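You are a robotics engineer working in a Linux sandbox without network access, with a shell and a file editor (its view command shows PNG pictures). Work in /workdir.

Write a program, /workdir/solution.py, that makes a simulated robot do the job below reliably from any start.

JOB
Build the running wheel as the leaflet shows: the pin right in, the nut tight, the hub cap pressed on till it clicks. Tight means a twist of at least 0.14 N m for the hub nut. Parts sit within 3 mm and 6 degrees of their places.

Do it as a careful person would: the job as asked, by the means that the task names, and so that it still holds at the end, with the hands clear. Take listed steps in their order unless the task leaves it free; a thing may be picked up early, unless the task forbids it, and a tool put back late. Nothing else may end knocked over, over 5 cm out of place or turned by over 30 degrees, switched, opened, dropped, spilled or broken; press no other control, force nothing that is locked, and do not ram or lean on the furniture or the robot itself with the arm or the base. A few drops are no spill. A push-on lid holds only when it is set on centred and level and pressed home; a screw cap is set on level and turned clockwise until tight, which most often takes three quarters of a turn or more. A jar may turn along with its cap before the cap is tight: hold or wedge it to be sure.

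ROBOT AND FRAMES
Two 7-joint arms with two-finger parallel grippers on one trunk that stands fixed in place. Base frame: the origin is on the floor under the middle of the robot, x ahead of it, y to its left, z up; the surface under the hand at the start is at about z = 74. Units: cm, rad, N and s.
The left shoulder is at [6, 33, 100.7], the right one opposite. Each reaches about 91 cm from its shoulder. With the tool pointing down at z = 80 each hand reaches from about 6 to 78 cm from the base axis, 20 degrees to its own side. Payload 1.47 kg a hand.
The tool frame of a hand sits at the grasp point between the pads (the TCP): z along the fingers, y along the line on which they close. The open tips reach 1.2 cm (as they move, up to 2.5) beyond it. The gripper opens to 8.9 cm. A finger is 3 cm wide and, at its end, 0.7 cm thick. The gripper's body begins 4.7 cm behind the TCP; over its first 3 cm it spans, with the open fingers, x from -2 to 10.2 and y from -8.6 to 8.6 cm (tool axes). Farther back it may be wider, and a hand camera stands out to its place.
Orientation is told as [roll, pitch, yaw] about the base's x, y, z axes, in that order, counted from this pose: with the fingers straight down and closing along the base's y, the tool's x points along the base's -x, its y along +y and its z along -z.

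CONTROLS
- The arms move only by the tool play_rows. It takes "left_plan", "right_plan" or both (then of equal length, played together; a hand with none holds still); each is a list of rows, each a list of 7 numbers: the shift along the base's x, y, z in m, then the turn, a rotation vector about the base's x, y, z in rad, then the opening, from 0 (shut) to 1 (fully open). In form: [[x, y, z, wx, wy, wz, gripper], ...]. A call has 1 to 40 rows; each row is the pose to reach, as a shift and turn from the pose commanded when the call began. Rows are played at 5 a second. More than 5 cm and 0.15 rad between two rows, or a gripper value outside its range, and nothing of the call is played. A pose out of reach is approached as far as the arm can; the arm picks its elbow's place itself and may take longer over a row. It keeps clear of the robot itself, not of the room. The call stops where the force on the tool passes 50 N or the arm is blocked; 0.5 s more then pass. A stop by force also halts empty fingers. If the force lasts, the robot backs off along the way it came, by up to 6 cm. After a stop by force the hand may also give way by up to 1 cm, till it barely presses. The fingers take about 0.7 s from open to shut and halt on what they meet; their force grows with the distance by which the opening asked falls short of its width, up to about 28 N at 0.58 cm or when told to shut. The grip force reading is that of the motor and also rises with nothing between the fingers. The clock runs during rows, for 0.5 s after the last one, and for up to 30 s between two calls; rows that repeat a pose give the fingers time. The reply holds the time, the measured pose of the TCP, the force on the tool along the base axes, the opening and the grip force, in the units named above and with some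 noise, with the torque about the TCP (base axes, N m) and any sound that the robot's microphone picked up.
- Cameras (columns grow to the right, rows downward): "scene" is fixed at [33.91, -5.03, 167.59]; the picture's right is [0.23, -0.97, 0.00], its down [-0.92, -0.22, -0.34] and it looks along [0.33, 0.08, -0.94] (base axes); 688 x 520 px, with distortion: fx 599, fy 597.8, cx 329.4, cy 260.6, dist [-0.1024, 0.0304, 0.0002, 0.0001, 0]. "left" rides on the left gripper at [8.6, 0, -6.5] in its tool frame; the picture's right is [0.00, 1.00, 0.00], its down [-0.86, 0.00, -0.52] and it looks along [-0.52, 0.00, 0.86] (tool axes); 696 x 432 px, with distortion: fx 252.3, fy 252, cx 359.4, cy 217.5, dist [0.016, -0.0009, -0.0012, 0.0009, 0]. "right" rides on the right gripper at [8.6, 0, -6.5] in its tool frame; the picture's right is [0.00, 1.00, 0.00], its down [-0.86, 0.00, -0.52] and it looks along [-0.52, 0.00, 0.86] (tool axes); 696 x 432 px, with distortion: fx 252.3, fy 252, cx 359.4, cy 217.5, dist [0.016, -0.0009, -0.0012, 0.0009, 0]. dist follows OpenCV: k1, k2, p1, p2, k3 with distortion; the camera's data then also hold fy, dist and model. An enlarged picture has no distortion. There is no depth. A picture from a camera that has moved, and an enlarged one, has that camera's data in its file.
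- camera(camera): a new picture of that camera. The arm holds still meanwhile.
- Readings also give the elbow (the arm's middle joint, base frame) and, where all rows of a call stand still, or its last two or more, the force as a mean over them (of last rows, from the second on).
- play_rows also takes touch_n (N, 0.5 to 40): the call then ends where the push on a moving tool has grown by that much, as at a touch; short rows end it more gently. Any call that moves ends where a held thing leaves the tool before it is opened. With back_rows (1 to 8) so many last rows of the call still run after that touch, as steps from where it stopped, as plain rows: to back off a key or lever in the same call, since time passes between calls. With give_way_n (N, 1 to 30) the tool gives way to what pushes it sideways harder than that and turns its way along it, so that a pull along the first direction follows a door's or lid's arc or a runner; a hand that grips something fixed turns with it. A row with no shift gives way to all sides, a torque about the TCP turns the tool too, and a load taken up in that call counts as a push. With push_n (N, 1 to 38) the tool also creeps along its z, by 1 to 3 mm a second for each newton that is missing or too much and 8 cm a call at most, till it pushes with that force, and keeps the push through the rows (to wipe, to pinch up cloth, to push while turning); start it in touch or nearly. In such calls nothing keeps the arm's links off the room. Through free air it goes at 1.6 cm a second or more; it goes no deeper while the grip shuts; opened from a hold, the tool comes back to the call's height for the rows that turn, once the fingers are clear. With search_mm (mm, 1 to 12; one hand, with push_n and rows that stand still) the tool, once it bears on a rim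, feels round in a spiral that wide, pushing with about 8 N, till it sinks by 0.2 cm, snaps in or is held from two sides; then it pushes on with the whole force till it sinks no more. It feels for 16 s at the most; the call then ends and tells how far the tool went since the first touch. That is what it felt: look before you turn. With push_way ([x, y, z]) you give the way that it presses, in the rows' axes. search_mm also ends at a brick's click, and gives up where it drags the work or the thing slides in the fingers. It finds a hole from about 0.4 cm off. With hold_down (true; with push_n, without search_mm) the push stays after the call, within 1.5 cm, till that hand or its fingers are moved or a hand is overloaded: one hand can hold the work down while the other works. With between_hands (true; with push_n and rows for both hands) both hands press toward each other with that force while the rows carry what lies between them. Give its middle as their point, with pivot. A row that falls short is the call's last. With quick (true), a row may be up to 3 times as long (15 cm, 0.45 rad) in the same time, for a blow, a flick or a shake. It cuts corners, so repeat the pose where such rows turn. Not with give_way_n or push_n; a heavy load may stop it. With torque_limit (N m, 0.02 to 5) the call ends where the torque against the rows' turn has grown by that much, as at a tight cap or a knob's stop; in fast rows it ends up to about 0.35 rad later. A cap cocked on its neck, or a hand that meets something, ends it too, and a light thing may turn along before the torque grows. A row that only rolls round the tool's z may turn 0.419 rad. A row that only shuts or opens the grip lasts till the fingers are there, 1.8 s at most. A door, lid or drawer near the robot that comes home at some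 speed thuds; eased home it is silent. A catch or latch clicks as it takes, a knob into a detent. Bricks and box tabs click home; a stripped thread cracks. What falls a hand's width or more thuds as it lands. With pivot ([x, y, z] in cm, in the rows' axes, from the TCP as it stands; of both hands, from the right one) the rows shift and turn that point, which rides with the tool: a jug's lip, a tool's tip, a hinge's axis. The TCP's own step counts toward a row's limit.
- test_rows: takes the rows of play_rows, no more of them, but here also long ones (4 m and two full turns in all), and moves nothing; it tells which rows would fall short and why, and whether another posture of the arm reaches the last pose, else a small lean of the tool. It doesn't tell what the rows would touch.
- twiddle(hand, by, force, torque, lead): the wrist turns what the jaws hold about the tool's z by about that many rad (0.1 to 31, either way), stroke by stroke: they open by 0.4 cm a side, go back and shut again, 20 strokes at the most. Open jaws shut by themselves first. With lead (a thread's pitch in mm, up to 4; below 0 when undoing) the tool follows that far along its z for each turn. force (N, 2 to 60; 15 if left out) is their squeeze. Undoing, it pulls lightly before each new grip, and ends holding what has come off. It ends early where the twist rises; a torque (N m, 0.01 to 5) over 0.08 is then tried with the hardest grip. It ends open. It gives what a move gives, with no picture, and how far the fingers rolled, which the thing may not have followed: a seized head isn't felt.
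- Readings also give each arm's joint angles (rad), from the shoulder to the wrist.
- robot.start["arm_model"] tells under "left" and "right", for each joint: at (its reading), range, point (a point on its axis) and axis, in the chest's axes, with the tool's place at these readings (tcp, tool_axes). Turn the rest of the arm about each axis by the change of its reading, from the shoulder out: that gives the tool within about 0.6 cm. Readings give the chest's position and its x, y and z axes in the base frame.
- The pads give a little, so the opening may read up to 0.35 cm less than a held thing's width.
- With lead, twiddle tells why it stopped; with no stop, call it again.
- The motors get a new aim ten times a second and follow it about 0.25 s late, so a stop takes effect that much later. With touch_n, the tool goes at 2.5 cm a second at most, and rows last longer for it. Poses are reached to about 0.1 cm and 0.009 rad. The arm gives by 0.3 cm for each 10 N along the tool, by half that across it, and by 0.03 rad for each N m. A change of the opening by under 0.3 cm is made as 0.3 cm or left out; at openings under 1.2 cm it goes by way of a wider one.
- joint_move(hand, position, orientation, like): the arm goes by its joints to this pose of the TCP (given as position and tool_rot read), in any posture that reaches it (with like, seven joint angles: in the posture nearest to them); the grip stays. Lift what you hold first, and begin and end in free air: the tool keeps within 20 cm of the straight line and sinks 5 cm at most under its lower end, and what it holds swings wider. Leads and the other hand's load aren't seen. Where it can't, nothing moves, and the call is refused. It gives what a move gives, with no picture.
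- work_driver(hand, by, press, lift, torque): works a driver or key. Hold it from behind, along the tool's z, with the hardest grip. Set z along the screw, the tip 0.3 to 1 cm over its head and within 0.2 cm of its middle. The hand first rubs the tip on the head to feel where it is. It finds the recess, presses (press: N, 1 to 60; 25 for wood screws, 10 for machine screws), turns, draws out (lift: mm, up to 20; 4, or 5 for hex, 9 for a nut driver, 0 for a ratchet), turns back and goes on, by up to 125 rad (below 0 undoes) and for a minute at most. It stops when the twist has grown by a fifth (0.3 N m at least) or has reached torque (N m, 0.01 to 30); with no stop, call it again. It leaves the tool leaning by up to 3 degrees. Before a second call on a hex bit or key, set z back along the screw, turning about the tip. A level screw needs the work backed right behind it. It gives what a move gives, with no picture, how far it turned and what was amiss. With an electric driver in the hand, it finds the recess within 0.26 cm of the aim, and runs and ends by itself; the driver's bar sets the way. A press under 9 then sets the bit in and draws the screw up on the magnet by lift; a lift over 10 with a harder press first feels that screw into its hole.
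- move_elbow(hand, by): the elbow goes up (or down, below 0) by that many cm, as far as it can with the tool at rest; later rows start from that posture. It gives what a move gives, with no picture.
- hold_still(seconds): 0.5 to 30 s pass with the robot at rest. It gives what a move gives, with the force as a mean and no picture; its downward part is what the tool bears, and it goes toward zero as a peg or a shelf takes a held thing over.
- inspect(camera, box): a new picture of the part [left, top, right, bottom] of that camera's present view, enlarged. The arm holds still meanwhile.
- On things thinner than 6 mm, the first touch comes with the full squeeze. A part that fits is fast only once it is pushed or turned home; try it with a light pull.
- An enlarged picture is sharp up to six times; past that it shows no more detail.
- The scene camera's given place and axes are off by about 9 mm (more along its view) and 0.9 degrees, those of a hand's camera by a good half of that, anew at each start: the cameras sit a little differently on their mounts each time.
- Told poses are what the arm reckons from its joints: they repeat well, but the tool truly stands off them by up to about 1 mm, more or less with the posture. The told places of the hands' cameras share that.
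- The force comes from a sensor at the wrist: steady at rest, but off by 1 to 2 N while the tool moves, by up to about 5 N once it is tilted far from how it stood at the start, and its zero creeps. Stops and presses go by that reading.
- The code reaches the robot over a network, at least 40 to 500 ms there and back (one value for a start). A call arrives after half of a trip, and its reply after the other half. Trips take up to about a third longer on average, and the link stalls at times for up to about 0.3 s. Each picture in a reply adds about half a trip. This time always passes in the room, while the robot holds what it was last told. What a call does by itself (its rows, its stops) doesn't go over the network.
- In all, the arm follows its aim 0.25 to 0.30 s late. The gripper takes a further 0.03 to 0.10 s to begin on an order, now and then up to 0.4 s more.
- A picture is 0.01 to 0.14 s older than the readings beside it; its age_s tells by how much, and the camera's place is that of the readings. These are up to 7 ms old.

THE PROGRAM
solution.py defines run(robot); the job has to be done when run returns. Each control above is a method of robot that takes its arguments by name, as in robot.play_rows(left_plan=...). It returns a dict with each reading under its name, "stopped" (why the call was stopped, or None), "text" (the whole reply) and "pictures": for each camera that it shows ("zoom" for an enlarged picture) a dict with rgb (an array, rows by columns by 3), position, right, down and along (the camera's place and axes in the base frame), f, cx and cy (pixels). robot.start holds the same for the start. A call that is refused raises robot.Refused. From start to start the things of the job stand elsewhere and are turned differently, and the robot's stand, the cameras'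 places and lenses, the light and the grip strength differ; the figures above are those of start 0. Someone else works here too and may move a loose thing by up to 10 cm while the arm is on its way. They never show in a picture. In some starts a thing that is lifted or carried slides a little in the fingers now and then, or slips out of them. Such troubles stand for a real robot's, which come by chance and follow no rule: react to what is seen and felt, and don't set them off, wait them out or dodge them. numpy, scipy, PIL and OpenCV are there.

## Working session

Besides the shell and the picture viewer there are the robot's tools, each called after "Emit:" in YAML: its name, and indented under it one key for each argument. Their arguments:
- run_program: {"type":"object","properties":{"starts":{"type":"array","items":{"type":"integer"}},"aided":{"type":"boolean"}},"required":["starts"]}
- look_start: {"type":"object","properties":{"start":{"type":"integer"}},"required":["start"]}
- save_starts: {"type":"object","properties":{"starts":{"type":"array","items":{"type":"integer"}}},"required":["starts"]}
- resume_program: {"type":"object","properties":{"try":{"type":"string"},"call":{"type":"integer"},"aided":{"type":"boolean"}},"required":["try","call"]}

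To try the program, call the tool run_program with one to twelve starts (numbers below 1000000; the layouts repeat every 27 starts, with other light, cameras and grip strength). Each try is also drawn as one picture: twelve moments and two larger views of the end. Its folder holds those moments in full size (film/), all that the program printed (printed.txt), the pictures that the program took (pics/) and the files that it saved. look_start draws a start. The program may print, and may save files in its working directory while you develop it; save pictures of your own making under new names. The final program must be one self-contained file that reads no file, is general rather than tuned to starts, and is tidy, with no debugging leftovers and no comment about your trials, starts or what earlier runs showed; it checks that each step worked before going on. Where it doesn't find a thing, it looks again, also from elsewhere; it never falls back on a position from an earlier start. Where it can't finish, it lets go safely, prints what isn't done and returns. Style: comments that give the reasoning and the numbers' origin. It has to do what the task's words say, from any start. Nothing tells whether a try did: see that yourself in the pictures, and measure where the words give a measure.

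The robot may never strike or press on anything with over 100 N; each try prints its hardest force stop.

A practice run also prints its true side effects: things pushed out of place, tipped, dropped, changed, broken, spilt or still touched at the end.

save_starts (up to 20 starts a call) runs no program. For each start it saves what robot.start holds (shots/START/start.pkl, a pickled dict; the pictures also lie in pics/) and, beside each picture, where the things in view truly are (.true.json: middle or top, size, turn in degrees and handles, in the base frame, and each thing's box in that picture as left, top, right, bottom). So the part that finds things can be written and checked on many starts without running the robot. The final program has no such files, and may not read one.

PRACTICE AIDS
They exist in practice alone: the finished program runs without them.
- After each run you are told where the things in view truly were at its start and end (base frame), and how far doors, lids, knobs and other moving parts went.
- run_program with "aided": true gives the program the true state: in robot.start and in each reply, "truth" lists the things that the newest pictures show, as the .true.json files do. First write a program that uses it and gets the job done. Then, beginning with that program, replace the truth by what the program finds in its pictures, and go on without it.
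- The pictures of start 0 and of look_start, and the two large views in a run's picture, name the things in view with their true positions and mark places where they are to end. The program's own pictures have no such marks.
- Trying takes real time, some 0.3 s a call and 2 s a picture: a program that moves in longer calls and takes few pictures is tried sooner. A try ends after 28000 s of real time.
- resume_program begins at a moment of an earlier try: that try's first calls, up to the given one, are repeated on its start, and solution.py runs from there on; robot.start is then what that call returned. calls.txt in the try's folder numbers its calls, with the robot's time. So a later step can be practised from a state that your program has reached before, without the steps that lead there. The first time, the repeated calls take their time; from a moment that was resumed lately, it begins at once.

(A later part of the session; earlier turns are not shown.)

```bash
cd /workdir; cat src/10_math.py src/20_vision.py src/25_shapes.py
```

```text
import collections
import contextlib
import functools
import itertools

import cv2
import numpy as np
from scipy.spatial.transform import Rotation

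X, Y, Z = np.eye(3)
DOWN = np.diag([-1.0, 1.0, -1.0])   # tool axes with the fingers down and the camera toward the robot
FAR = np.diag([1.0, -1.0, -1.0])    # the same with the camera on the far side: the middle of the wrist's range
LEVEL = np.array([[0, 0, 1.0], [0, -1, 0], [1, 0, 0]])     # fingers pointing ahead, camera on top


class Trouble(Exception):
    """A step did not work out; the caller may try it again."""


def norm(v):
    return float(np.linalg.norm(v))


def unit(v):
    v = np.asarray(v, float)
    return v / np.maximum(np.linalg.norm(v, axis=-1, keepdims=True), 1e-12)


def rotation(vector):
    return cv2.Rodrigues(np.asarray(vector, float))[0]


def turn(axis, degrees):
    return rotation(unit(axis) * np.radians(degrees))


def rotvec(R):
    return Rotation.from_matrix(R).as_rotvec()


def angle(a, b):
    """Degrees between two directions."""
    return float(np.degrees(np.arccos(np.clip(unit(a) @ unit(b), -1, 1))))


def swing(a, b):
    """The smallest rotation that takes direction a to direction b."""
    return turn(np.cross(a, b) + 1e-9 * np.cross(a, [0.3, 0.5, 0.1]), angle(a, b))


def across(v, axis):
    """The part of v at right angles to axis."""
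    return v - unit(axis) * (v @ unit(axis))


def frame(y, z):
    """Axes with this z, and their y as near to the given one as that allows."""
    z = unit(z)
    y = unit(across(np.asarray(y, float), z))
    return np.stack([np.cross(y, z), y, z], 1)


def crossing(rays):
    """The point nearest to some lines, each given by a point and a direction."""
    aside = [np.eye(3) - np.outer(way, way) for _, way in rays]
    return np.linalg.solve(sum(aside), sum(A @ point for A, (point, _) in zip(aside, rays)))


def leaning(yaw, lean):
    """Tool axes with the fingers pointing `lean` degrees from straight down, toward the heading `yaw`."""
    return turn(Z, yaw) @ turn(Y, -lean) @ FAR


def heading(way):
    return float(np.degrees(np.arctan2(way[1], way[0])))


# ---------------------------------------------------------------- pictures and edge fitting

FAINT = 0.07     # the least step in tone, per pixel, that is an edge and not grain


def blur(image, sigma=1.0):
    return cv2.GaussianBlur(image, (0, 0), sigma)


def sample(image, uv):
    uv = np.clip(uv, -9999, 9999).astype(np.float32)
    return cv2.remap(image, uv[..., 0], uv[..., 1], cv2.INTER_LINEAR, borderMode=cv2.BORDER_REPLICATE)


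class View:
    """A picture with its camera: place C and axes R (columns: right, down, along)."""

    def __init__(self, picture, C, R):
        self.rgb = picture["rgb"].astype(np.float32)
        self.f = np.array([picture["f"], picture.get("fy", picture["f"])])
        self.c = np.array([picture["cx"], picture["cy"]])
        self.dist = np.array(picture.get("dist", np.zeros(5)), float)
        self.C, self.R = C, R
        self.screens = []       # the fingers and their load, where they were when the picture was taken
        self.tones = blur(np.sqrt(self.rgb))   # the root lets edges in shadow count as well

    def pixel(self, points):
        q = (np.asarray(points, float) - self.C) @ self.R
        x, y = q[..., 0] / np.maximum(q[..., 2], 0.3), q[..., 1] / np.maximum(q[..., 2], 0.3)
        k1, k2, p1, p2 = self.dist[:4]
        rr = np.minimum(x * x + y * y, 4)
        k = 1 + k1 * rr + k2 * rr * rr
        return np.stack([x * k + 2 * p1 * x * y + p2 * (rr + 2 * x * x),
                         y * k + 2 * p2 * x * y + p1 * (rr + 2 * y * y)], -1) * self.f + self.c

    def shows(self, uv, margin=3):
        rows, columns = self.rgb.shape[:2]
        return ((uv[..., 0] >= margin) & (uv[..., 0] < columns - margin)
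                & (uv[..., 1] >= margin) & (uv[..., 1] < rows - margin))

    def ray(self, uv):
        uv = np.asarray(uv, float)
        K = np.array([[self.f[0], 0, self.c[0]], [0, self.f[1], self.c[1]], [0, 0, 1]])
        flat = cv2.undistortPoints(uv.reshape(-1, 1, 2), K, self.dist).reshape(uv.shape)
        return unit(np.concatenate([flat, np.ones(uv.shape[:-1] + (1,))], -1) @ self.R.T)

    def at_height(self, uv, z):
        ray = self.ray(uv)
        return self.C + ray * ((z - self.C[2]) / np.minimum(ray[..., 2], -1e-3))[..., None]

    def dulled(self, point):
        """The tones without the glints on steel about that point, which would outshine its true edges."""
        kernel = cv2.getStructuringElement(cv2.MORPH_ELLIPSE, (int(0.36 * self.scale(point)) | 1,) * 2)
        return cv2.morphologyEx(self.tones, cv2.MORPH_OPEN, kernel)

    def scale(self, point):
        """Pixels to the centimetre at that point."""
        return self.f[0] / max((point - self.C) @ self.R[:, 2], 0.3)


# An outline is an array of samples, each of two points: one on the edge and one a little further along it.

def segment(a, b, n=20):
    a, b = np.array(a, float), np.array(b, float)
    points = a + (np.arange(n)[:, None] + 0.5) / n * (b - a)
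    return np.stack([points, points + 0.01 * unit(b - a)], 1)


def circle(radius, height, at=np.zeros(3), axis=Z, step=0.2):
    t = np.linspace(0, 2 * np.pi, min(12 + int(6 * radius / step), 90), endpoint=False)[:, None]
    first = unit(across(np.array([0.3, 0.5, 0.1]), axis))
    out = np.cos(t) * first + np.sin(t) * np.cross(axis, first)
    points = at + height * axis + radius * out
    return np.stack([points, points + 0.01 * np.cross(axis, out)], 1)


def normals(view, outline):
    """The samples' pixels and the outline's normals there, to the left of its course."""
    uv = view.pixel(outline)
    return uv[..., 0, :], unit(uv[..., 1, :] - uv[..., 0, :])[..., ::-1] * [1, -1]


def strength(change):
    """In a colour picture any change is an edge; in a grey one only a rise along the normal."""
    return np.linalg.norm(change, axis=2) if change.ndim == 3 else np.maximum(-change, 0)


def nearest_edges(image, uv, normal, reach):
    """For each sample, the best edge within `reach` pixels along its normal, and that edge's strength."""
    steps = np.arange(-reach - 1, reach + 2)
    along = normal[:, ::-1] * [1.5, -1.5]      # averaging along the edge quiets the grain
    profile = sum(sample(image, (uv + k * along)[:, None] + normal[:, None] * steps[:, None]) for k in (-1, 0, 1))
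    slope, steps = strength(profile[:, :-2] - profile[:, 2:]) / 6, steps[1:-1]
    peak = np.zeros(slope.shape, bool)
    peak[:, 1:-1] = (slope[:, 1:-1] >= slope[:, :-2]) & (slope[:, 1:-1] > slope[:, 2:])
    j = np.clip(np.argmax(peak * np.sqrt(slope) * np.exp(-0.8 * (steps / reach) ** 2), 1), 1, 2 * reach - 1)
    i = np.arange(len(uv))
    a, b, c = slope[i, j - 1], slope[i, j], slope[i, j + 1]
    offset = steps[j] + np.clip(0.5 * (a - c) / np.minimum(a - 2 * b + c, -1e-9), -1, 1)
    return uv + normal * offset[:, None], b * peak[i, j]


def support(view, image, outlines, step):
    """How much edge there is under each of many trial outlines, which lie about `step` cm apart."""
    uv, normal = normals(view, outlines[:, ::1 + outlines.shape[1] // 120])
    width = max(1.0, 0.6 * step * view.scale(outlines[0, 0, 0]))
    soft, normal = blur(image, width), (width + 0.7) * normal
    slope = strength(sample(soft, uv - normal) - sample(soft, uv + normal)) * view.shows(uv)
    return np.sqrt(np.minimum(slope / (np.percentile(slope, 97) + 1e-6), 1)).mean(1)


def best_shift(views, images, outlines, axes, sweep):
    """The shift, of up to `sweep` cm along each of `axes`, that lays the outlines on the most edge."""
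    sweep = np.array(sweep, float)
    free = sweep[sweep > 0]
    step = (np.prod(2 * free) / 7 ** (1 + len(free))) ** (1 / len(free))
    shifts = np.stack(np.meshgrid(*[np.linspace(-s, s, 1 + int(2 * s / step + 0.9)) for s in sweep]), -1).reshape(-1, 3)
    return shifts[np.argmax(sum(support(view, image, outline + (shifts @ axes.T)[:, None, None], step)
                                for view, image, outline in zip(views, images, outlines)))]


def locate(views, edges, pose, slack, axes=np.eye(3), sweep=None, reaches=(12, 7, 4, 3), image=None):
    """Fit a rigid thing to the edges in some views. edges(view, p, R) is its outline at a pose. slack tells
    how far the true pose may be from the given one: cm along `axes`, then degrees about them. With sweep,
    that many cm along each axis are searched first. Returns the pose, and the share of the outline that
    lies on an edge in the picture."""
    sigma, x = np.r_[slack[:3], np.radians(slack[3:])] + 1e-5, np.zeros(6)
    images = [view.tones if image is None else image(view) for view in views]

    def posed(x):
        return pose[0] + axes @ x[:3], rotation(axes @ x[3:]) @ pose[1]

    if sweep is not None:
        x[:3] = best_shift(views, images, [edges(view, *pose) for view in views], axes, sweep)
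    for reach in reaches:
        (p, R), aims = posed(x), []
        for view, picture in zip(views, images):
            outline = edges(view, p, R)
            uv, normal = normals(view, outline)
            found, power = nearest_edges(picture, uv, normal, reach)
            weight = np.minimum(power / max(0.4 * np.median(power), FAINT), 1) ** 2
            aims.append(((outline[:, 0] - p) @ R, found, normal, weight * view.shows(uv), view.shows(uv)))
        weight, shown = [np.concatenate([aim[k] for aim in aims]) for k in (3, 4)]

        def misses(x):
            p, R = posed(x)
            return np.concatenate([((view.pixel(p + points @ R.T) - found) * normal).sum(1)
                                   for view, (points, found, normal, _, _) in zip(views, aims)])

        for _ in range(3):
            miss = misses(x)
            J = np.stack([(misses(x + 1e-4 * step) - miss) / 1e-4 for step in np.eye(6)], 1)
            # Cauchy weights; neighbouring samples err alike, so five of them count as one.
            W = 0.2 * weight / (max(0.6, reach / 5) ** 2 + miss ** 2)
            x = x - np.linalg.solve(J.T @ (J * W[:, None]) + np.diag(sigma ** -2.0), J.T @ (W * miss) + x / sigma ** 2)
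    near = max(1.5, 0.045 * views[0].scale(pose[0]))       # pixels; chamfers and knurls stray about half a millimetre
    share = np.sum((np.abs(misses(x)) < near) & (weight > 0.5)) / max(shown.sum(), 0.6 * len(shown))
    dbg_fit(views, edges, posed(x), share)  #DBG
    return posed(x), float(share)


# ---------------------------------------------------------------- shapes

class Box:
    def __init__(self, x, y, z):
        self.low, self.high = np.sort(np.array([x, y, z], float), 1).T

    def distance(self, points):
        """Below zero inside; outside it is never more than the true distance."""
        return np.maximum(self.low - points, points - self.high).max(-1)

    def lines(self, eye=None, step=0.3):
        corners = np.array(list(itertools.product(*zip(self.low, self.high))))
        return [segment(a, b, n=int(min(4 + norm(a - b) / step, 40))) for a, b in itertools.combinations(corners, 2)
                if np.count_nonzero(a - b) == 1]

    def skin(self, step):
        sides = [np.linspace(a, b, 2 + int((b - a) / step)) for a, b in zip(self.low, self.high)]
        points = np.stack(np.meshgrid(*sides), -1).reshape(-1, 3)
        return points[self.distance(points) > -1e-6]


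class Tube:
    """A cylinder or cone about the line from `at` along `axis`, between two heights on it."""

    def __init__(self, radii, heights, hole=-9.0, at=(0, 0, 0), axis=Z):
        self.radii, self.heights, self.hole = np.broadcast_to(radii, 2), np.array(heights, float), hole
        self.at, self.axis = np.array(at, float), axis

    def distance(self, points):
        h = (points - self.at) @ self.axis
        r = np.sqrt(np.maximum(((points - self.at) ** 2).sum(-1) - h * h, 0))
        return np.maximum(np.maximum(self.heights[0] - h, h - self.heights[1]),
                          np.maximum(r - np.interp(h, self.heights, self.radii), self.hole - r))

    def lines(self, eye):
        """The two straight sides of its silhouette, if it shows any from there."""
        toward, (r, r2), (h, h2) = eye - self.at, self.radii, self.heights
        aside = across(toward, self.axis)
        cosine = (r + (r2 - r) * (toward @ self.axis - h) / (h2 - h)) / (norm(aside) + 1e-9)
        if abs(cosine) >= 1:
            return []
        outs = [rotation(self.axis * side * np.arccos(cosine)) @ unit(aside) for side in (-1, 1)]
        n = min(2 + int(7 * (h2 - h) * norm(aside) / norm(toward)), 30)
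        return [segment(self.at + h * self.axis + r * out, self.at + h2 * self.axis + r2 * out, n=n) for out in outs]

    def skin(self, step):
        return np.concatenate([circle(np.interp(h, self.heights, self.radii), h, self.at, self.axis, step)[:, 0]
                               for h in np.linspace(*self.heights, 2 + int(np.ptp(self.heights) / step))])


class Thing:
    """A rigid thing at the pose (p, R): solids, and further edges that show on them, in its own frame."""

    def __init__(self, name, solids, marks=(), p=np.zeros(3), R=np.eye(3)):
        self.name, self.solids, self.marks, self.p, self.R = name, list(solids), list(marks), np.array(p, float), R

    def at(self, p, R=None):
        return Thing(self.name, self.solids, self.marks, p, self.R if R is None else R)

    def carried(self, p, R):
        """Where it is, if its pose is told in the frame (p, R)."""
        return self.at(p + R @ self.p, R @ self.R)

    def within(self, p, R):
        """Its pose, told in the frame (p, R)."""
        return self.at((self.p - p) @ R, R.T @ self.R)

    def point(self, *local):
        return self.p + self.R @ np.array(local, float)

    def distance(self, points):
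        local = (points - self.p) @ self.R
        return functools.reduce(np.minimum, (solid.distance(local) for solid in self.solids), np.full(local.shape[:-1], 99))

    def skin(self, step=0.5):
        return self.p + np.concatenate([solid.skin(step) for solid in self.solids]) @ self.R.T

    def outline(self, view, others=()):
        """The edges that a camera sees of it, past itself and past other things."""
        eye = (view.C - self.p) @ self.R
        lines = self.p + np.concatenate(self.marks + [l for solid in self.solids for l in solid.lines(eye)]) @ self.R.T
        start, way = lines[:, :1], unit(view.C - lines[:, :1])
        seen = self.distance(start + way * np.geomspace(0.05, 12, 36)[:, None]).min(1) > -0.012
        for other in [*others, *(screen for screen in view.screens if screen.name != self.name)]:
            seen &= other.distance(start + way * np.arange(0.3, min(norm(eye) - 3, 20), 0.3)[:, None]).min(1, initial=1) > 0.03
        return lines[seen] if seen.any() else lines[:1]

    def fit(self, views, slack, others=(), about=None, **options):
        """The thing moved onto its edges in these views, and the share of its outline that was found.
        The slack is that of the point `about`, or else of its origin."""
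        options["image"] = {"pin": lambda view: view.dulled(self.point(0, 0, -4)),
                            "hole": lambda view: view.tones.mean(2)}.get(self.name)
        start = (self.p if about is None else about, np.eye(3))
        local = self.within(*start)
        pose, share = locate(views, lambda view, p, R: local.carried(p, R).outline(view, others), start, slack, **options)
        return local.carried(*pose), share


ROUNDING = 0.03     # edges are rounded, so they show that far inside the sharp corner


def ring(name, radius, height, *marks):
    """A part with an 8.5 mm bore about its z, with the origin in its middle."""
    radius, ends = radius - ROUNDING, (ROUNDING - height / 2, height / 2 - ROUNDING)
    return Thing(name, [Tube(radius, ends, 0.425)], [circle(r, h) for r in (radius, 0.425, *marks) for h in ends])


# The parts, as measured in enlarged pictures. Round parts go on with their -z ahead.
WASHER = ring("washer", 1.285, 0.4)
SPACER = ring("spacer", 0.795, 1.2)
BEARING = ring("bearing", 1.09, 0.7, 0.612, 0.9)
NUT = ring("nut", 1.455, 1.4)
CAP = Thing("cap", [Tube(0.89, (-0.8, 0.5)), Tube((0.89, 0.45), (0.5, 0.8))],
            [circle(0.89, -0.8), circle(0.43, -0.8), circle(0.89, 0.5)])
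PIN = Thing("pin", [Tube(0.78, (-1, 1)), Tube(0.3, (-6.8, -1)), Tube((0.17, 0.3), (-7.2, -6.8))],
            [circle(0.77, -1), circle(0.77, 0.98), circle(0.17, -7.2)])
DRUM = Thing("drum", [Tube(9.45, (0, 6.2), 9.1), Tube(9.45, (0, 0.35), 1.11), Tube(1.67, (0, 1.6), 1.11),
                      Tube(1.11, (0.4, 1.2), 0.453)],
             [circle(9.45, 0), circle(9.45, 6.2), circle(9.1, 6.2), circle(9.1, 0.35),
              circle(1.67, 1.6), circle(1.11, 1.6), circle(0.453, 1.2)])
# Where each part's bore begins and ends on its z; the drum's runs through the web between its bearing pockets.
BORE = {"washer": (-0.2, 0.2), "spacer": (-0.6, 0.6), "bearing": (-0.35, 0.35), "drum": (0.4, 1.2),
        "nut": (-0.7, 0.7), "cap": (-0.8, 0.8)}

# Foot and upright share one frame once they are joined: its origin is the floor of the socket, z runs up
# the upright, and the axle points along -x.
FACE, AXLE_TIP, AXLE_HEIGHT = -0.7, -7.1, 12.55
SOCKET_TOP, SOCKET_SIDE, PIN_HEIGHT = 3.4, 3.2, 1.8
AXLE_END = Thing("axle", [Tube(0.4, (AXLE_TIP + 0.12, AXLE_TIP + 1.6), at=Z * AXLE_HEIGHT, axis=X)],
                 [circle(0.28, AXLE_TIP, Z * AXLE_HEIGHT, X, 0.07)])
UPRIGHT = Thing("upright", [Box((-0.66, 0.66), (-1.76, 1.76), (0.04, 14.56)),      # its edges are rounded
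                            Tube(0.4, (AXLE_TIP + 0.12, FACE), at=Z * AXLE_HEIGHT, axis=X)],
                AXLE_END.marks)
FOOT = Thing("foot", [Box((-10.5, 2.5), (-7.5, 7.5), (-1, 0)),
                      Box((-1.8, 1.8), (-SOCKET_SIDE, SOCKET_SIDE), (0, SOCKET_TOP))],
             Box((-0.72, 0.72), (-1.83, 1.83), (SOCKET_TOP - 1, SOCKET_TOP)).lines()
             + [circle(0.35, side * SOCKET_SIDE, Z * PIN_HEIGHT, Y) for side in (-1, 1)])
# The pin's holes are all that shows well where wood lies before wood. Their z points out of the wood, and their
# outline runs clockwise, so that only a step from dark inside to light outside counts.
HOLE = Thing("hole", [], [circle(0.34, 0, axis=-Z, step=0.07)])

# The workplace. What stands on and round the board is told from the middle of its top.
TABLE_Z, BOARD_TOP, PEG_SHOULDER = 74.0, 0.9, 0.8
TABLE = Thing("table", [Box((25, 130), (-80, 80), (0, TABLE_Z))])
BOARD = Thing("board", [Box((-14.5, 14.5), (-34, 34), (-BOARD_TOP, 0))])
FIXTURES = Thing("fixtures",
                 [Tube(0.7, (0, PEG_SHOULDER), at=(x, y, 0)) for x in (1.5, 7.5) for y in (-21.5, -28)]
                 + [Box((x - 0.5, x + 0.5), (-16.1, -10.9), (0, 1.3)) for x in (-2.55, 5.6)]      # upright's cradle
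                 + [Box((-12.2, -10.2), (-11.9, -10.9), (0, 1.1)), Box((-11.7, -10.7), (-18.2, -16.8), (0, 0.4))])
KEEP_OUT = [Thing("basket and wall", [Box((-2.8, 23), (-62, -36), (-1, 7.5)), Box((0, 21), (-60, -39), (0, 11)),
                                      Box((-80, 80), (-80, -62), (-1, 90))]),
            Thing("leaflet", [Box((0, 40), (-26, 26), (-9, 0))], p=(18.6, 0, -BOARD_TOP), R=turn(Y, -55))]


def fingertips(opening):
    """How far the tips stand beyond the TCP: they swing on 5 cm links, furthest out at an opening of 2.1 cm."""
    return np.sqrt(25 - (opening / 2 - 1.05) ** 2) - 2.47


@functools.lru_cache(None)
def hand_shape(millimetres):
    """The gripper in its tool frame at an opening, and points on its skin, closer together on the fingers."""
    half, tip = millimetres / 20, fingertips(millimetres / 10)
    fingers = [Box((-wide, wide), (side * half, side * (half + thick)), (tip - back, tip - front))
               for side in (-1, 1) for wide, thick, back, front in ((1.45, 0.75, 0.8, 0), (1.6, 1.3, 4.3, 0.8))]
    span = 5 + 0.8 * half
    body = [Box((-1.6, 1.6), (side * half, side * (half + 3.4)), (tip - 7, tip - 4.3)) for side in (-1, 1)]
    body += [Box((-2.2, 3.75), (-span, span), (-7.7, -4.7)), Box((-3.75, 3.75), (-5.2, 5.2), (-14, -7.7)),
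             Box((-6.1, 0), (-3.5, 3.5), (-12.3, -8)), Box((7.3, 10.8), (-2.6, 2.6), (-10.2, -6)),     # box, camera
             Tube(4.8, (-28, -14))]
    return Thing("hand", fingers + body), np.concatenate([Thing("", fingers).skin(0.4), Thing("", body).skin(1.4)])
```

```bash
cd /workdir; cat src/27_colour.py src/28_poses.py dev/dbg.py dev/e5.py dev/e6.py dev/e7.py lg.sh show.sh build.py
```

```text
# ---------------------------------------------------------------- finding things by their colour

CELL = 0.1      # cm to a pixel of a top view

# What each thing's patch of colour is like from above: its area (cm2), its length, its height over the
# table, and the width of specks and of gaps that do not count (cm).
PATCH = {"board": (1300, 68, 0.9, 1.5, 0.3), "foot": (192, 15.5, 2.5, 0.8, 0.3), "upright": (53, 14.8, 3.0, 0.8, 0.3),
         "drum": (290, 21, 4.0, 0.3, 2.0), "pin": (3.3, 2.1, 1.5, 0.5, 0.3), "washer": (4.7, 2.55, 2.0, 0.4, 0.3),
         "spacer": (2.4, 1.8, 1.5, 0.4, 0.3), "bearing": (1.4, 1.75, 2.3, 0.1, 0.3), "nut": (7.0, 3.1, 1.8, 0.4, 0.3),
         "cap": (2.6, 1.8, 1.8, 0.3, 0.3)}


def coloured(view, name):
    """The pixels that have this thing's colour. Light and exposure differ from picture to picture, so colours
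    are taken as multiples of the board's, or failing that of the table's, which is (2.2, 1.7, 1.45) boards."""
    rgb = blur(view.rgb, 0.7)
    r, g, b = rgb.transpose(2, 0, 1)
    board = (r < 1.05 * g) & (r > 0.72 * g) & (b < 1.1 * g) & (r < 0.7 * np.percentile(r, 92))    # dull green
    light = np.median(rgb[board], 0) if board.mean() > 0.1 else np.median(rgb, (0, 1)) / [2.2, 1.7, 1.45]
    r, g, b = (rgb / light).transpose(2, 0, 1)
    if name == "board":
        return board & (g < 1.35)
    if name == "spacer":                                            # black, without a shadow's green
        return (g < 0.42) | ((g < 1.1) & (r > 1.07 * g) & (b > 0.9 * g))
    if name in ("pin", "bearing"):                                  # red head, red seal
        return (r > 1.1) & (g < 0.55 * r)
    if name in ("cap", "drum"):                                     # mint
        return (g > 0.6) & (g > np.where(g > 1.4, 1, 1.13) * r) & (b > 1.06 * r)
    if name == "nut":                                               # yellow
        return (g > 0.7) & (b < 0.42 * g)
    if name == "washer":                                            # white
        return (b > 1.8) & (b > 0.98 * g) & (g < 1.02 * r)
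    return (r > 1.1 * g) & (g > 1.1) & (b > 0.45 * g) & (b < 0.8 * g)      # beech wood


def patches(views, name):
    """The patches on the table that could be this thing: for each how unlike it is, its middle, and the
    direction of its length. The views are laid over each other, as a big thing may fill more than one."""
    area, length, height, speck, gap = PATCH[name]
    corner = np.array([20, -45, TABLE_Z + height])      # of the 80 x 105 cm that the arms can reach
    coarse = corner + np.stack(np.meshgrid(np.arange(80) + 0.5, np.arange(105) + 0.5, 0), -1)[:, :, 0]
    mask = np.zeros((round(105 / CELL), round(80 / CELL)), np.uint8)
    for view in views:
        uv = cv2.resize(view.pixel(coarse).astype(np.float32), mask.shape[::-1])
        mask |= (sample(coloured(view, name).astype(np.float32), uv) > 0.5) & view.shows(uv)
    for operation, width in ((cv2.MORPH_OPEN, speck), (cv2.MORPH_CLOSE, gap)):
        mask = cv2.morphologyEx(mask, operation, cv2.getStructuringElement(cv2.MORPH_ELLIPSE, (round(width / CELL),) * 2))
    dbg_mask(name, mask)  #DBG
    _, labels, stats, _ = cv2.connectedComponentsWithStats(mask)
    misfit = np.abs(np.log(stats[:, 4] * CELL ** 2 / area))
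    for k in np.flatnonzero(misfit[1:] < 1) + 1:
        middle, sides, degrees = cv2.minAreaRect(np.argwhere(labels == k)[:, ::-1].astype(np.float32))
        unlike = misfit[k] + 2 * abs(np.log((max(sides) + 1) * CELL / length))
        if unlike < 1.2:
            yield unlike, corner + CELL * np.r_[middle, 0], turn(Z, degrees + 90 * (sides[1] > sides[0])) @ X


# ---------------------------------------------------------------- how a loose thing lies

SURE = 0.55     # the least share of its outline that a thing must show to count as found
THERE = 0.38    # and to count as still being where it was; bare table or board gives under 0.2


def rough_pose(shape, p, way):
    """A thing's likely pose from the middle of its patch of colour and the direction of that patch's length."""
    if shape.name == "foot":
        R = frame(way * np.sign(way[1]), Z)
        return shape.at(p + R @ [4, 0, -0.6], R)
    if shape.name == "upright":
        way = way * np.sign(way[0])
        return shape.at(p - 7.3 * way - 0.4 * Z, frame(np.cross(Z, way), way))
    return shape.at(p - 3.3 * Z * (shape.name == "drum"), np.eye(3))


def close_up(thing):
    """Where to aim at a thing, how many cm the picture is to span, and from how far."""
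    middle, size, distance = {"foot": ((-4, 0, 1), 22, 30), "upright": ((-2, 0, 7.5), 20, 28), "drum": ((0, 0, 3), 25, 32),
                              "pin": ((0, 0, 0), 16, 24)}.get(thing.name, ((0, 0, 0), 7, 22))
    return thing.point(*middle), size, distance


def trial_poses(guess, middle, views):
    """Groups of poses in which a thing may lie about this middle, the likelier group first."""
    if guess.name in ("foot", "upright"):
        yield [guess]
        yield [guess.at(guess.p - middle).carried(middle, turn(Z, 180))]
    elif guess.name == "drum":
        yield [guess]
        yield [guess]       # once more, free to tilt: it may rest on the board's edge
    elif guess.name == "pin":
        # The red head is known; the shaft is tried all round it, level or sloping over an edge.
        turns = np.array([turn(Z, yaw) @ turn(Y, 90 - slope) for yaw in range(0, 360, 3) for slope in range(-16, 21, 4)])
        lines = np.concatenate([line for solid in guess.solids for line in solid.lines(-30 * X)])
        outlines = middle + np.einsum("mij,nkj->mnki", turns, lines)
        score = sum(support(view, view.tones, outlines, 0.15) for view in views)
        for _ in range(3):
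            best = turns[np.argmax(score)]
            score[turns[:, :, 2] @ best[:, 2] > 0.98] = 0
            yield [guess.at(middle, best)]
    else:
        both = guess.name == "cap"      # the only one whose two ends differ
        yield [guess.at(middle, turn(Y, tilt)) for tilt in (0, 180)[:1 + both]]
        yield [guess.at(middle, turn(Z, yaw) @ turn(Y, tilt)) for tilt, yaws in (
            (90, range(0, 180 + 180 * both, 30)), (20, range(0, 360, 60)), (155, range(0, 360 * both, 60))) for yaw in yaws]


def fit_loose(guess, middle, views, others):
    """The pose that explains the most edge, and the share of the outline that it explains."""
    sweep = {"foot": [2.5, 2.5, 0], "upright": [2, 2, 1], "drum": [2.5, 2.5, 1], "pin": None}.get(guess.name, [0.8] * 3)
    results = []
    for k, group in enumerate(trial_poses(guess, middle, views)):
        # Round parts mostly stand level. Glints can mimic a tilt, so a tilted pose has to fit clearly better.
        level = k == 0 and guess.name in BORE
        for trial in group:
            thing, share = trial.fit(views, [1, 1, 1] + [0.3 if level else 12] * 3, others, sweep=sweep)
            # Edges found count for a pose and edges missing against it: that tells a cap's two ends apart.
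            results.append(((share + 0.1 * level - 0.5) * len(thing.outline(views[0])) ** 0.3, share, thing))
        _, share, thing = max(results, key=lambda result: result[0])
        if share > 0.8:
            break
    return thing, share


# ---- dev hooks
import pickle, os, sys, time, traceback, warnings
warnings.filterwarnings('ignore')
np.set_printoptions(precision=2, suppress=True, linewidth=200)
DBG=dict(n=0,on=True,truth=None,calls=0,log=None,views=[])
def dbg(*a):
    s=' '.join(('%.2f'%x if isinstance(x,float) else str(x)) for x in a)
    if DBG.get('echo'): print(s)
    else:
        with open('log.txt','a') as f: f.write('[%s] %s\n'%(DBG.get('rob') and DBG['rob'].n,s))
def dbg_reply(arm,r):
    if r.get('truth'): DBG['truth']=r['truth']
    if DBG.get('rob') is None: return
    t=[l for l in r['text'].split('\n') if not l.startswith(('left_','right_','chest','time','left joints','right joints','stops so'))]; L=' Lp%s LF%s'%(np.array(r['left_position']),np.array(r['left_wrist_force'])) if arm.side=='right' else ''
    with open('moves.txt','a') as f: f.write('[%d] %.1f %s p%s z%s y%s op %.2f F%s T%s q%s el%s %s\n'%(DBG['rob'].n,r['time'],arm.side[0],arm.p,arm.R[:,2],arm.R[:,1],arm.opening,arm.force,arm.torque,arm.q,r[arm.side+'_elbow'],L+' | '.join(t)))
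def dbg_view(arm,v):
    if DBG.get('rob') is None: return
    v.n=DBG['rob'].n
    pickle.dump(dict(side=arm.side,p=arm.p,R=arm.R,op=arm.opening,C=v.C,Rc=v.R,f=v.f,c=v.c,dist=v.dist,screens=[(t.name,t.p,t.R) for t in v.screens]),open('v%03d.pkl'%v.n,'wb'))
def dbg_draw(parts,gamma=.7):
    ims={}
    for view,image,E in parts:
        if view not in ims: ims[view]=np.ascontiguousarray((255*np.clip(view.rgb[...,::-1]/255,0,1)**gamma).astype(np.uint8))
        for u in view.pixel(E[:,0]): cv2.circle(ims[view],tuple(np.round(np.clip(u,-9999,9999)*8).astype(int)),9,(255,0,255),-1,cv2.LINE_AA,3)
    return ims
def dbg_fit(views,edges,pose,share):
    parts=[(v,None,edges(v,*pose)) for v in views]
    DBG['last']=parts
    if DBG.get('rob') is None: return
    for v,im in dbg_draw(parts).items():
        n=getattr(v,'n',0)
        if share>=DBG.setdefault('best',{}).get(n,-1):
            DBG['best'][n]=share
            cv2.putText(im,'%d %.2f'%(n,share),(5,22),0,.7,(0,255,255),2); cv2.imwrite('f%03d.jpg'%n,im)
class Counted:
    def __init__(s,robot,n=0): s._r=robot; s.n=n; s.start=robot.start; s.Refused=robot.Refused; DBG['rob']=s
    def __getattr__(s,k):
        f=getattr(s._r,k)
        def g(**kw):
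            t0=time.time(); r=f(**kw); s.n+=1; DBG['dt']=(t0-DBG.get('t',t0),time.time()-t0); DBG['t']=time.time(); open('wall.txt','a').write('%d %s %.1f %.1f %s\n'%(s.n,k,*DBG['dt'],r.get('time')))
            if r.get('truth'): DBG['truth']=r['truth']
            return r
        return g
def truth(name): return [t for t in DBG['truth'] if t['name']==name]
def load_view(d,n):
    import glob
    m=pickle.load(open('%s/v%03d.pkl'%(d,n),'rb')); k=sorted(glob.glob(d+'/v*.pkl'),key=lambda s:int(s.split('/v')[-1][:-4])); ps=sorted(glob.glob(d+'/pics/*_zoom.png'),key=lambda s:int(s.split('/')[-1].split('_')[0])); f=ps[k.index('%s/v%03d.pkl'%(d,n))-len(k)]
    v=View(dict(rgb=cv2.imread(f)[...,::-1],f=m['f'][0],fy=m['f'][1],cx=m['c'][0],cy=m['c'][1],dist=m['dist']),m['C'],m['Rc']); v.m=m; v.n=n
    sh={t.name:t for t in [WASHER,SPACER,BEARING,NUT,CAP,PIN,DRUM,UPRIGHT]}; sh['fingers']=Thing('fingers',hand_shape(round(10*m['op']))[0].solids[:4])
    v.screens=[sh[k].at(p,R) for k,p,R in m.get('screens',[('fingers',m['p'],m['R'])])]
    return v
def dbg_mask(name,mask): DBG['mask']=mask
def true_pose_err(th):
    T=[t for t in (DBG['truth'] or []) if th.name in t['name'].split()[-1]]
    if not T: return ''
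    c={'pin':(0,0,-3.1),'foot':(-4,0,1.2),'upright':(-3.2,0,7.3),'drum':(0,0,3.1)}.get(th.name,(0,0,0)); c=th.point(*c)
    t=min(T,key=lambda t:norm(c-t['centre'])); return 'err %s (true tilt %s yaw %s)'%(c-t['centre'],t.get('tilt'),t.get('yaw'))
def dbg_found(what,th,share):
    a=th.R[:,2]; dbg(what,th.name,th.p,'tilt %.1f yaw %.1f'%(angle(a,Z),np.degrees(np.arctan2(*((a if angle(a,Z)>10 else th.R[:,0])[1::-1])))),'share',share,true_pose_err(th))
def dbg_things(ts): dbg('survey',' '.join('%s(%.0f,%.0f)'%(t.name,*t.p[:2]) for t in ts))
def dbg_load(arm,seen,share,n):
    a=seen.within(arm.p,arm.R); dbg('load',a.name,a.p,'moved',a.p-arm.load.p,'turned',np.degrees(rotvec(a.R@arm.load.R.T)),'share',share,'op',arm.opening,'n',n)
def tr(b,*names):
    r=b.robot.camera(camera='scene')
    for t in r['truth']:
        if any(n in t['name'] for n in names): dbg('   T',t['name'],t.get('centre'),t.get('yaw'),t.get('tilt'))
def save(b,name):
    st={k:v for k,v in b.__dict__.items() if k not in('robot','right','left')}
    def enc(o):
        if isinstance(o,Thing): return ('T',o.name,o.p,o.R)
        if isinstance(o,list): return [enc(x) for x in o]
        return o
    pickle.dump(dict(n=b.robot.n,st={k:enc(v) for k,v in st.items()},arms={a.side:{k:enc(v) for k,v in a.__dict__.items() if k in('camera_at','camera_axes','grip','load')} for a in (b.left,b.right)},start={k:b.robot.start[k] for k in('arm_model','pictures','chest axes','chest position')}),open(name+'.pkl','wb')); dbg('SAVED',name)
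def restore(robot,path):
    S=pickle.load(open(path,'rb')); shapes={t.name:t for t in [WASHER,SPACER,BEARING,NUT,CAP,PIN,DRUM,UPRIGHT,FOOT,TABLE,BOARD,FIXTURES]+KEEP_OUT}
    def dec(o):
        if isinstance(o,tuple) and o[0]=='T': return shapes[o[1]].at(o[2],o[3])
        if isinstance(o,list): return [dec(x) for x in o]
        return o
    robot.start.update(S['start']); b=Builder(Counted(robot,S['n']))
    b.__dict__.update({k:dec(v) for k,v in S['st'].items()}); b.fixed[0]=TABLE
    for a in (b.left,b.right): a.__dict__.update({k:dec(v) for k,v in S['arms'][a.side].items()})
    return b
def trr(b,*names):
    r=b.robot.camera(camera='right'); b.right.read(r) if 'right_position' in r else None
    dbg('   T',' ; '.join('%s %s %s %s'%(t['name'].split()[-1],t.get('centre'),t.get('yaw'),t.get('tilt')) for t in r['truth'] if any(n in t['name'] for n in names) and t['centre'][2]>80))
def run(robot):
    t0=time.time(); b=Builder(Counted(robot))
    try:
        b.survey(); save(b,'s0')
        b.attempt(b.raise_upright); tr(b,'upright','foot'); save(b,'s1')
        b.attempt(b.insert_pin); tr(b,'upright','foot','pin'); save(b,'s2')
        for k,s in enumerate([WASHER,SPACER,BEARING,DRUM,BEARING,WASHER]):
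            b.attempt(lambda:b.slide_on(s)); trr(b,'washer','spacer','bearing','drum'); save(b,'s%d'%(k+4))
        b.screw_on(); save(b,'s10'); b.press_cap()
    except Exception: dbg(traceback.format_exc()); print('EXC')
    dbg('wall',time.time()-t0)
def run(robot):
    t0=time.time(); b=restore(robot,'/workdir/runs/027_start4/s_washer.pkl'); a=b.right
    try:
        for k,s in enumerate([SPACER,BEARING,DRUM,BEARING,WASHER]):
            b.slide_on(s); trr(b,'washer','spacer','bearing','drum'); save(b,'s%d'%(k+5))
        b.line_up(NUT); save(b,'s_nut'); b.advance(AXLE_TIP+1.2,4); trr(b,'nut','washer')
        for k in range(3):
            r=a.read(robot.twiddle(hand='right',by=12,force=15,torque=.16,lead=1.25)); b.robot.n+=1
            dbg('twiddle',b.reached()-AXLE_TIP,a.opening); trr(b,'nut','washer')
    except Exception: dbg(traceback.format_exc()); print('EXC')
    dbg('wall',time.time()-t0)
#!/bin/bash
for d in runs/$1_start${2:-*}; do echo "== $d"; grep -v '\] go \|cal \[\|^ *[~^]*$\|^  File\|^    \|Traceback\|\] board\|\] survey\|\] true_up' $d/log.txt | awk -F'[][]' -v n=${4:-0} '($2+0>=n || $2=="")' | sed -E 's/ +/ /g; s/\(true tilt /(/' | cut -c1-${3:-170}; done
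#!/bin/bash
# show.sh run-dir-prefix : moves and log interleaved
d=$(ls -d /workdir/runs/$1* | tail -1); cat $d/moves.txt $d/log.txt 2>/dev/null | sort -s -t']' -k1.2,1n | sed -E 's/ q\[[^]]*\] el\[[^]]*\]//; s/ +/ /g' | cut -c1-${2:-300}
import sys,glob,re
src=''.join(open(f).read() for f in sorted(glob.glob('/workdir/src/*.py')))
if sys.argv[1]=='final':
    out=''.join(l for l in src.splitlines(True) if not l.rstrip().endswith('#DBG'))
else:
    out=src+open('/workdir/dev/dbg.py').read()+''.join(open(a).read() if a.endswith('.py') else a+'\n' for a in sys.argv[1:])
open('/workdir/solution.py','w').write(out)
```

```bash
cd /workdir; ./lg.sh 034 32 190 250 | head -120; sed -E 's/ q\[[^]]*\] el\[[^]]*\]//; s/ +/ /g' runs/034_start7/moves.txt | tail -8 | cut -c1-420
```

```text
== runs/034_start32
[255] load bearing [ 0.03 -0. 1.91] moved [-0.01 -0. -0.07] turned [ 0.02 0.29 -0. ] share 0.86 op 2.16 n 1
[261] load bearing [ 0.04 -0. 1.91] moved [ 0.01 0. -0. ] turned [-0. 0.1 0. ] share 0.82 op 2.16 n 1
[261] tip [ 0.13 0.03 -0.06] 0.77 [61.24 9.29 88.39]
[264] advance -5.50 4 short 1.67 [-0.7 -1. 0.6]
[265] wring 15 -0.07 1.88 [-13.8 -4.7 4.7] 2.12
[270] advance -2.30 5 short 4.03 [-0.8 -0.8 -0.6]
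[271] T washer [67.5, 9.4, 88.4] -91.0 90 ; bearing [62.4, 9.5, 88.5] -89.0 95
[272] wring 17 0.77 1.21 [-2.2 0.9 2.6] 1.48
[273] T washer [67.5, 9.2, 88.5] -90.0 90 ; bearing [62.7, 9.2, 88.5] -98.0 86
[274] wring 17 1.21 1.44 [-5.6 8.6 2.2] 1.52
[275] T washer [67.7, 8.9, 88.5] -89.0 90 ; bearing [62.9, 8.8, 88.5] -97.0 86
[276] wring 17 1.44 1.44 [-5.8 8.2 1.1] 1.52
[276] left 2.66
[280] home 3.33 seen [0.91 0.02 0.01] 0.58
[282] T washer [67.6, 9.1, 88.5] -89.0 91 ; spacer [66.8, 9.1, 88.4] -89.0 91 ; bearing [62.8, 9.1, 88.4] -97.0 87
[282] SAVED s6
[293] examine drum [59.23 31.1 74.79] tilt 0.2 yaw -0.0 share 0.88 err [-0.07 0.09 -0.11] (0 yaw 89.0)
[293] grip drum z [-0. -0. -1.] y [ 0.34 -0.94 0. ] depth 0.45 gap 1.40
[297] above drum [59.25 31.08 74.83] tilt 0.0 yaw -0.5 share 0.82 err [-0.05 0.08 -0.07] (0 yaw 89.0)
[304] load drum [ 0.02 -0.01 3.04] moved [-0.1 -0.01 0.08] turned [0.16 0.24 0. ] share 0.88 op 3.31 n 1
[316] examine drum [38.22 12.35 74.01] tilt 0.2 yaw 0.1 share 0.94 err [-0.08 0.04 0.01] (0 yaw 70.0)
[316] grip drum z [-0. 0. -1.] y [ 0.34 -0.94 -0. ] depth 0.45 gap 1.40
[321] steady upright [68.55 9.13 75.81] tilt 0.5 yaw 0.7 share 0.79 err [-0.1 0.01 -0.12] (91 yaw -89.0)
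[327] held [ 0.2 -0.03 0.01] [-2.04 0.93 12.48]
[334] stand upright [68.62 9.12 75.82] tilt 0.5 yaw 1.0 share 0.74 err [-0.02 0.07 -0.05] (90 yaw -89.0)
[334] [-0.05 0.47 1.02]
[340] tip [0.07 0.4 0.42] 0.50 [61.69 9.41 88.85]
[340] grip drum z [-0. 0. -1.] y [ 0.34 -0.94 -0. ] depth 0.45 gap 1.40
[346] above drum [38.25 12.35 73.95] tilt 0.0 yaw -1.2 share 0.92 err [-0.05 0.05 -0.05] (0 yaw 70.0)
[353] load drum [-0.01 -0.01 3.13] moved [ 0.06 -0.01 0.09] turned [-0.26 0.26 0. ] share 0.81 op 3.41 n 1
[357] load drum [ 0.01 -0.03 3.12] moved [ 0.01 -0.02 -0.01] turned [-0.03 -0.02 0. ] share 0.81 op 3.41 n 1
[361] advance -5.50 4 short 1.35 [ 0. -1.1 -2.5]
[362] search 1.48 [-7.18 -1.36 -2.53] : [1.17, -0.64, -0.26]
chest axes: [[1.0, 0.0, 0.0003], [0.0, 1.0, 0.0], 
[363] advance -2.50 10 short 3.07 [-1.9 -1.9 -2.1]
[364] T washer [68.1, 9.1, 88.5] -89.0 89 ; bearing [63.4, 9.0, 88.5] -88.0 90 ; drum [60.4, 9.0, 88.6] 91.0 89
[368] advance -3.50 5 short 3.53 [-1.5 -1.8 0. ]
[369] T washer [68.0, 9.1, 88.4] -89.0 90 ; bearing [63.3, 9.0, 88.5] -88.0 90 ; drum [60.3, 8.9, 88.4] 93.0 92
[370] wring 17 0.07 0.52 [-1.1 0.2 -0.9] 1.48
[371] T washer [68.1, 9.0, 88.5] -89.0 89 ; bearing [63.6, 8.8, 88.5] -87.0 95 ; drum [60.7, 8.8, 88.3] 98.0 95
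[372] wring 17 0.52 0.55 [-1.2 1. -1.3] 1.48
[372] left 2.35
[376] home 2.83 seen [-0.39 -0. -0. ] 0.38
[378] T washer [68.2, 9.0, 88.5] -89.0 89 ; spacer [67.4, 9.0, 88.5] -89.0 89 ; bearing [63.7, 8.9, 88.5] -87.0 95 ; drum [60.7, 8.8, 88.2] 101.0 98
[378] SAVED s7
[379] refused it found no way there; nothing moved
[386] examine bearing [ 64.54 -18.71 76.04] tilt 6.5 yaw 118.3 share 0.84 err [-0.06 -0.01 0.04] (0 yaw -90.0)
[386] grip bearing z [-0. -0. -1.] y [ 0.34 -0.94 -0. ] depth 0.60 gap 1.40
[390] above bearing [ 64.56 -18.71 76.06] tilt 0.0 yaw 118.2 share 0.78 err [-0.04 -0.01 0.06] (0 yaw -90.0)
[397] load bearing [ 0.01 -0. 1.93] moved [-0.01 -0. 0.03] turned [-0.04 -0.18 0. ] share 0.85 op 2.16 n 1
[405] load bearing [0.01 0. 1.92] moved [ 0. 0. -0.] turned [-0.02 -0.01 0. ] share 0.87 op 2.16 n 1
[405] tip [-0.04 -0.53 -0.08] 0.70 [61.65 8.88 88.77]
[409] advance -5.50 4 short 1.27 [-1. -1.4 -0.5]
[410] wring 15 0.33 1.12 [-15.4 -2.2 0.1] 2.16
[411] search 0.81 [-8.41 -2.11 0.16] : [-0.3, -0.32, 0.0]
chest axes: [[1.0, 0.0, 0.0002], [0.0, 1.0, 0.0001], 
[412] wring 20 0.81 1.53 [-18.8 -2. 4.5] 2.12
[417] advance -3.80 5 short 3.06 [-0.3 -0.8 -0.5]
[418] T washer [68.4, 9.1, 88.4] -89.0 91 ; bearing [64.4, 9.0, 88.4] -88.0 91 ; bearing [62.3, 9.0, 88.4] -91.0 90 ; drum [61.4, 9.0, 88.1] 97.0 95
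[419] wring 17 0.24 0.66 [-0.2 -0.9 -0.8] 1.00
[420] T washer [68.6, 9.1, 88.4] -88.0 91 ; bearing [64.7, 9.0, 88.4] -87.0 91 ; bearing [62.7, 8.9, 88.3] -88.0 90 ; drum [61.6, 8.9, 88.1] 98.0 96
[421] wring 17 0.66 0.67 [-0.4 -1.1 -0.5] 1.40
[421] left 1.93
[425] home 2.36 seen [-0.42 -0.01 -0.02] 0.62
[427] T washer [68.6, 9.1, 88.4] -88.0 91 ; spacer [67.8, 9.1, 88.4] -87.0 91 ; bearing [64.7, 9.0, 88.3] -87.0 91 ; bearing [62.7, 8.9, 88.3] -88.0 90 ; drum [61.6, 8.9, 88.1] 99.0 96
[427] SAVED s8
[434] examine washer [ 70.56 -12.18 76.05] tilt 0.0 yaw -0.0 share 0.67 err [-0.04 0.02 0.15] (0 yaw -90.0)
[434] grip washer z [ 0. -0. -1.] y [ 0.34 -0.94 0. ] depth 0.50 gap 1.40
[438] above washer [ 70.61 -12.15 75.91] tilt 0.0 yaw -0.0 share 0.57 err [0.01 0.05 0.01] (0 yaw -90.0)
[445] load washer [-0.03 -0.01 1.99] moved [-0.04 -0.01 -0.03] turned [0.03 0.53 0. ] share 0.84 op 2.48 n 1
[453] load washer [-0.04 -0.01 2. ] moved [-0.01 0. 0.01] turned [ 0.09 0.06 -0. ] share 0.80 op 2.48 n 1
[453] tip [-0.19 0.03 -0.14] 0.67 [61.46 8.91 88.63]
[456] advance -5.50 4 short 0.81 [-1.1 -1.5 -0.2]
[457] search 1.11 [-8.06 -1. 0.41] : [0.27, -0.16, -0.5]
chest axes: [[1.0, 0.0, 0.0002], [0.0, 1.0, 0.0], [
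[458] TROUBLE the washer did not go on the axle
[465] load washer [-0.06 -0.02 2. ] moved [-0.02 -0.01 -0.01] turned [-0.07 -2.22 -0. ] share 0.83 op 2.48 n 1
[465] tip [-0.01 -0.01 0.06] 0.62 [61.44 8.9 88.69]
[468] advance -5.50 4 short 0.65 [-0.8 -1.3 -0.8]
[469] search 1.36 [-7.92 -1.59 -0.25] : [0.35, 0.25, -0.04]
chest axes: [[1.0, 0.0, -0.0001], [0.0, 1.0, 0.0], [
[470] advance -5.40 10 short 0.21 [-11.1 -4.7 -2.5]
[475] advance -4.20 5 short 1.85 [-0.3 -1.6 -0.7]
[479] home 1.15 seen [-0.91 -0.01 -0.01] 0.64
[481] T washer [68.8, 9.2, 88.4] -88.0 91 ; spacer [68.0, 9.2, 88.4] -87.0 91 ; bearing [64.9, 9.1, 88.4] -87.0 91 ; bearing [62.9, 9.1, 88.3] -87.0 91 ; drum [61.8, 9.0, 88.0] 106.0 98
[481] SAVED s9
[488] examine nut [ 60.36 -20.88 75.69] tilt 0.1 yaw -0.0 share 0.61 err [-0.04 0.02 0.09] (0 yaw -16.0)
[488] grip nut z [-0. -0. -1.] y [ 0.94 -0.34 0. ] depth 0.50 gap 1.40
[492] above nut [ 60.38 -20.95 75.6 ] tilt 0.0 yaw -0.0 share 0.55 err [-0.02 -0.05 0. ] (0 yaw -16.0)
[501] load nut [-0.01 0. 2.07] moved [-0.02 0. -0.01] turned [ 0.04 -1.88 0. ] share 0.67 op 2.89 n 8
[502] refused it found no way there; nothing moved
[510] load nut [0. 0. 2.06] moved [ 0.01 -0. -0.01] turned [ 0.08 -1.1 0. ] share 0.82 op 2.89 n 1
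[510] tip [-0.19 0.17 0.03] 0.68 [61.26 9.07 88.71]
[513] SAVED s_nut
[514] advance -5.10 4 short 0.71 [-0.6 -1.4 -0.9]
[515] T washer [68.8, 9.2, 88.4] -88.0 91 ; nut [61.8, 9.2, 88.8] -89.0 92
[516] turned 1.34 [-4.6 -0.9 -1. ]
[517] T washer [68.9, 9.2, 88.4] -88.0 91 ; nut [61.9, 9.2, 88.8] -90.0 91
[518] pull [ 0. -1.21 -0.7 ]
[519] T washer [68.8, 9.2, 88.4] -88.0 91 ; nut [61.7, 9.1, 88.8] -91.0 91
[524] advance -5.10 4 short 0.69 [-0.4 -1.7 -0.5]
[525] T washer [68.8, 9.2, 88.4] -88.0 91 ; nut [61.9, 9.1, 88.8] -89.0 93
[526] search 1.69 [-7.85 -1.74 -0.5 ] : [0.27, -0.26, -0.33]
chest axes: [[1.0, 0.0, 0.0001], [0.0, 1.0, 0.0001]
[527] turned 1.61 [-4.9 -0.6 -1.9]
[528] T washer [69.1, 9.4, 88.5] -88.0 91 ; nut [62.1, 9.0, 88.2] -91.0 90
[529] pull [-0.19 -1.4 -0.73]
[530] T washer [69.0, 9.4, 88.4] -88.0 91 ; nut [62.1, 8.8, 88.3] -91.0 90
<run_path>.Trouble: the nut did not take the thread
[534] wall 2029.52
[584] 1249.5 r p[60.3 4.96 88.28] z[ 1. 0.02 -0. ] y[ 0.02 -1. -0. ] op 1.81 F[ 0.4 -0.7 0. ] T[ 0.02 -0.02 0.12] Lp[71.9 5.17 90.01] LF[-0.1 0.2 15.1]
[585] 1250.6 r p[60.34 4.85 88.31] z[ 1. 0.02 -0. ] y[ 0.02 -1. -0. ] op 1.81 F[ 0.2 -0.8 0.2] T[0.03 0.01 0.13] Lp[71.9 5.17 90.01] LF[-0.1 0.3 15.1]
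[586] 1253.3 r p[61.62 4.88 88.32] z[ 1. 0.02 -0. ] y[ 0.02 -1. -0. ] op 1.81 F[ 0.4 -0.4 -0.4] T[ 0.02 -0.07 0.12] Lp[71.9 5.16 90.01] LF[-0.1 0. 15.2]stopped in row 9 (right hand): the force on the tool changed by as much as was asked; the commanded pose now lies on the row's line, as far along as the tool got
[588] 1255.9 r p[61.69 5.05 88.29] z[1. 0.03 0. ] y[ 0.03 -1. -0. ] op 1.81 F[-7.1 -1.95 1.95] T[ 0.02 -0.15 0.04] Lp[71.95 5.22 90.02] LF[ 3.1 -0.2 14.3]
[590] 1258.5 r p[61.81 5.07 88.31] z[1. 0.03 0. ] y[ 0.03 -1. -0. ] op 1.81 F[-11.18 -2.87 3.05] T[ 0.03 -0.19 0.01] Lp[72.04 5.26 90. ] LF[ 5.6 -0.2 14.8]
[592] 1261.0 r p[61.85 5.13 88.31] z[1. 0.03 0. ] y[ 0.03 -1. -0.01] op 1.81 F[-15.42 -4.43 5.09] T[ 0.02 -0.22 0.02] Lp[72.1 5.32 89.99] LF[ 7.8 -0.2 14.4]
[594] 1263.6 r p[61.97 5.16 88.33] z[1. 0.03 0. ] y[ 0.03 -1. -0. ] op 1.81 F[-19.04 -5.3 6.07] T[ 0.02 -0.21 -0.07] Lp[72.18 5.36 90.01] LF[10.5 -0.3 13.8]
[596] 1266.1 r p[62.32 5.26 88.27] z[ 1. 0.03 -0. ] y[ 0.03 -1. -0. ] op 1.81 F[-22.2 -6.47 6.64] T[ 0.03 -0.19 -0.08] Lp[72.28 5.44 90.02] LF[12.7 0. 14.5]
```

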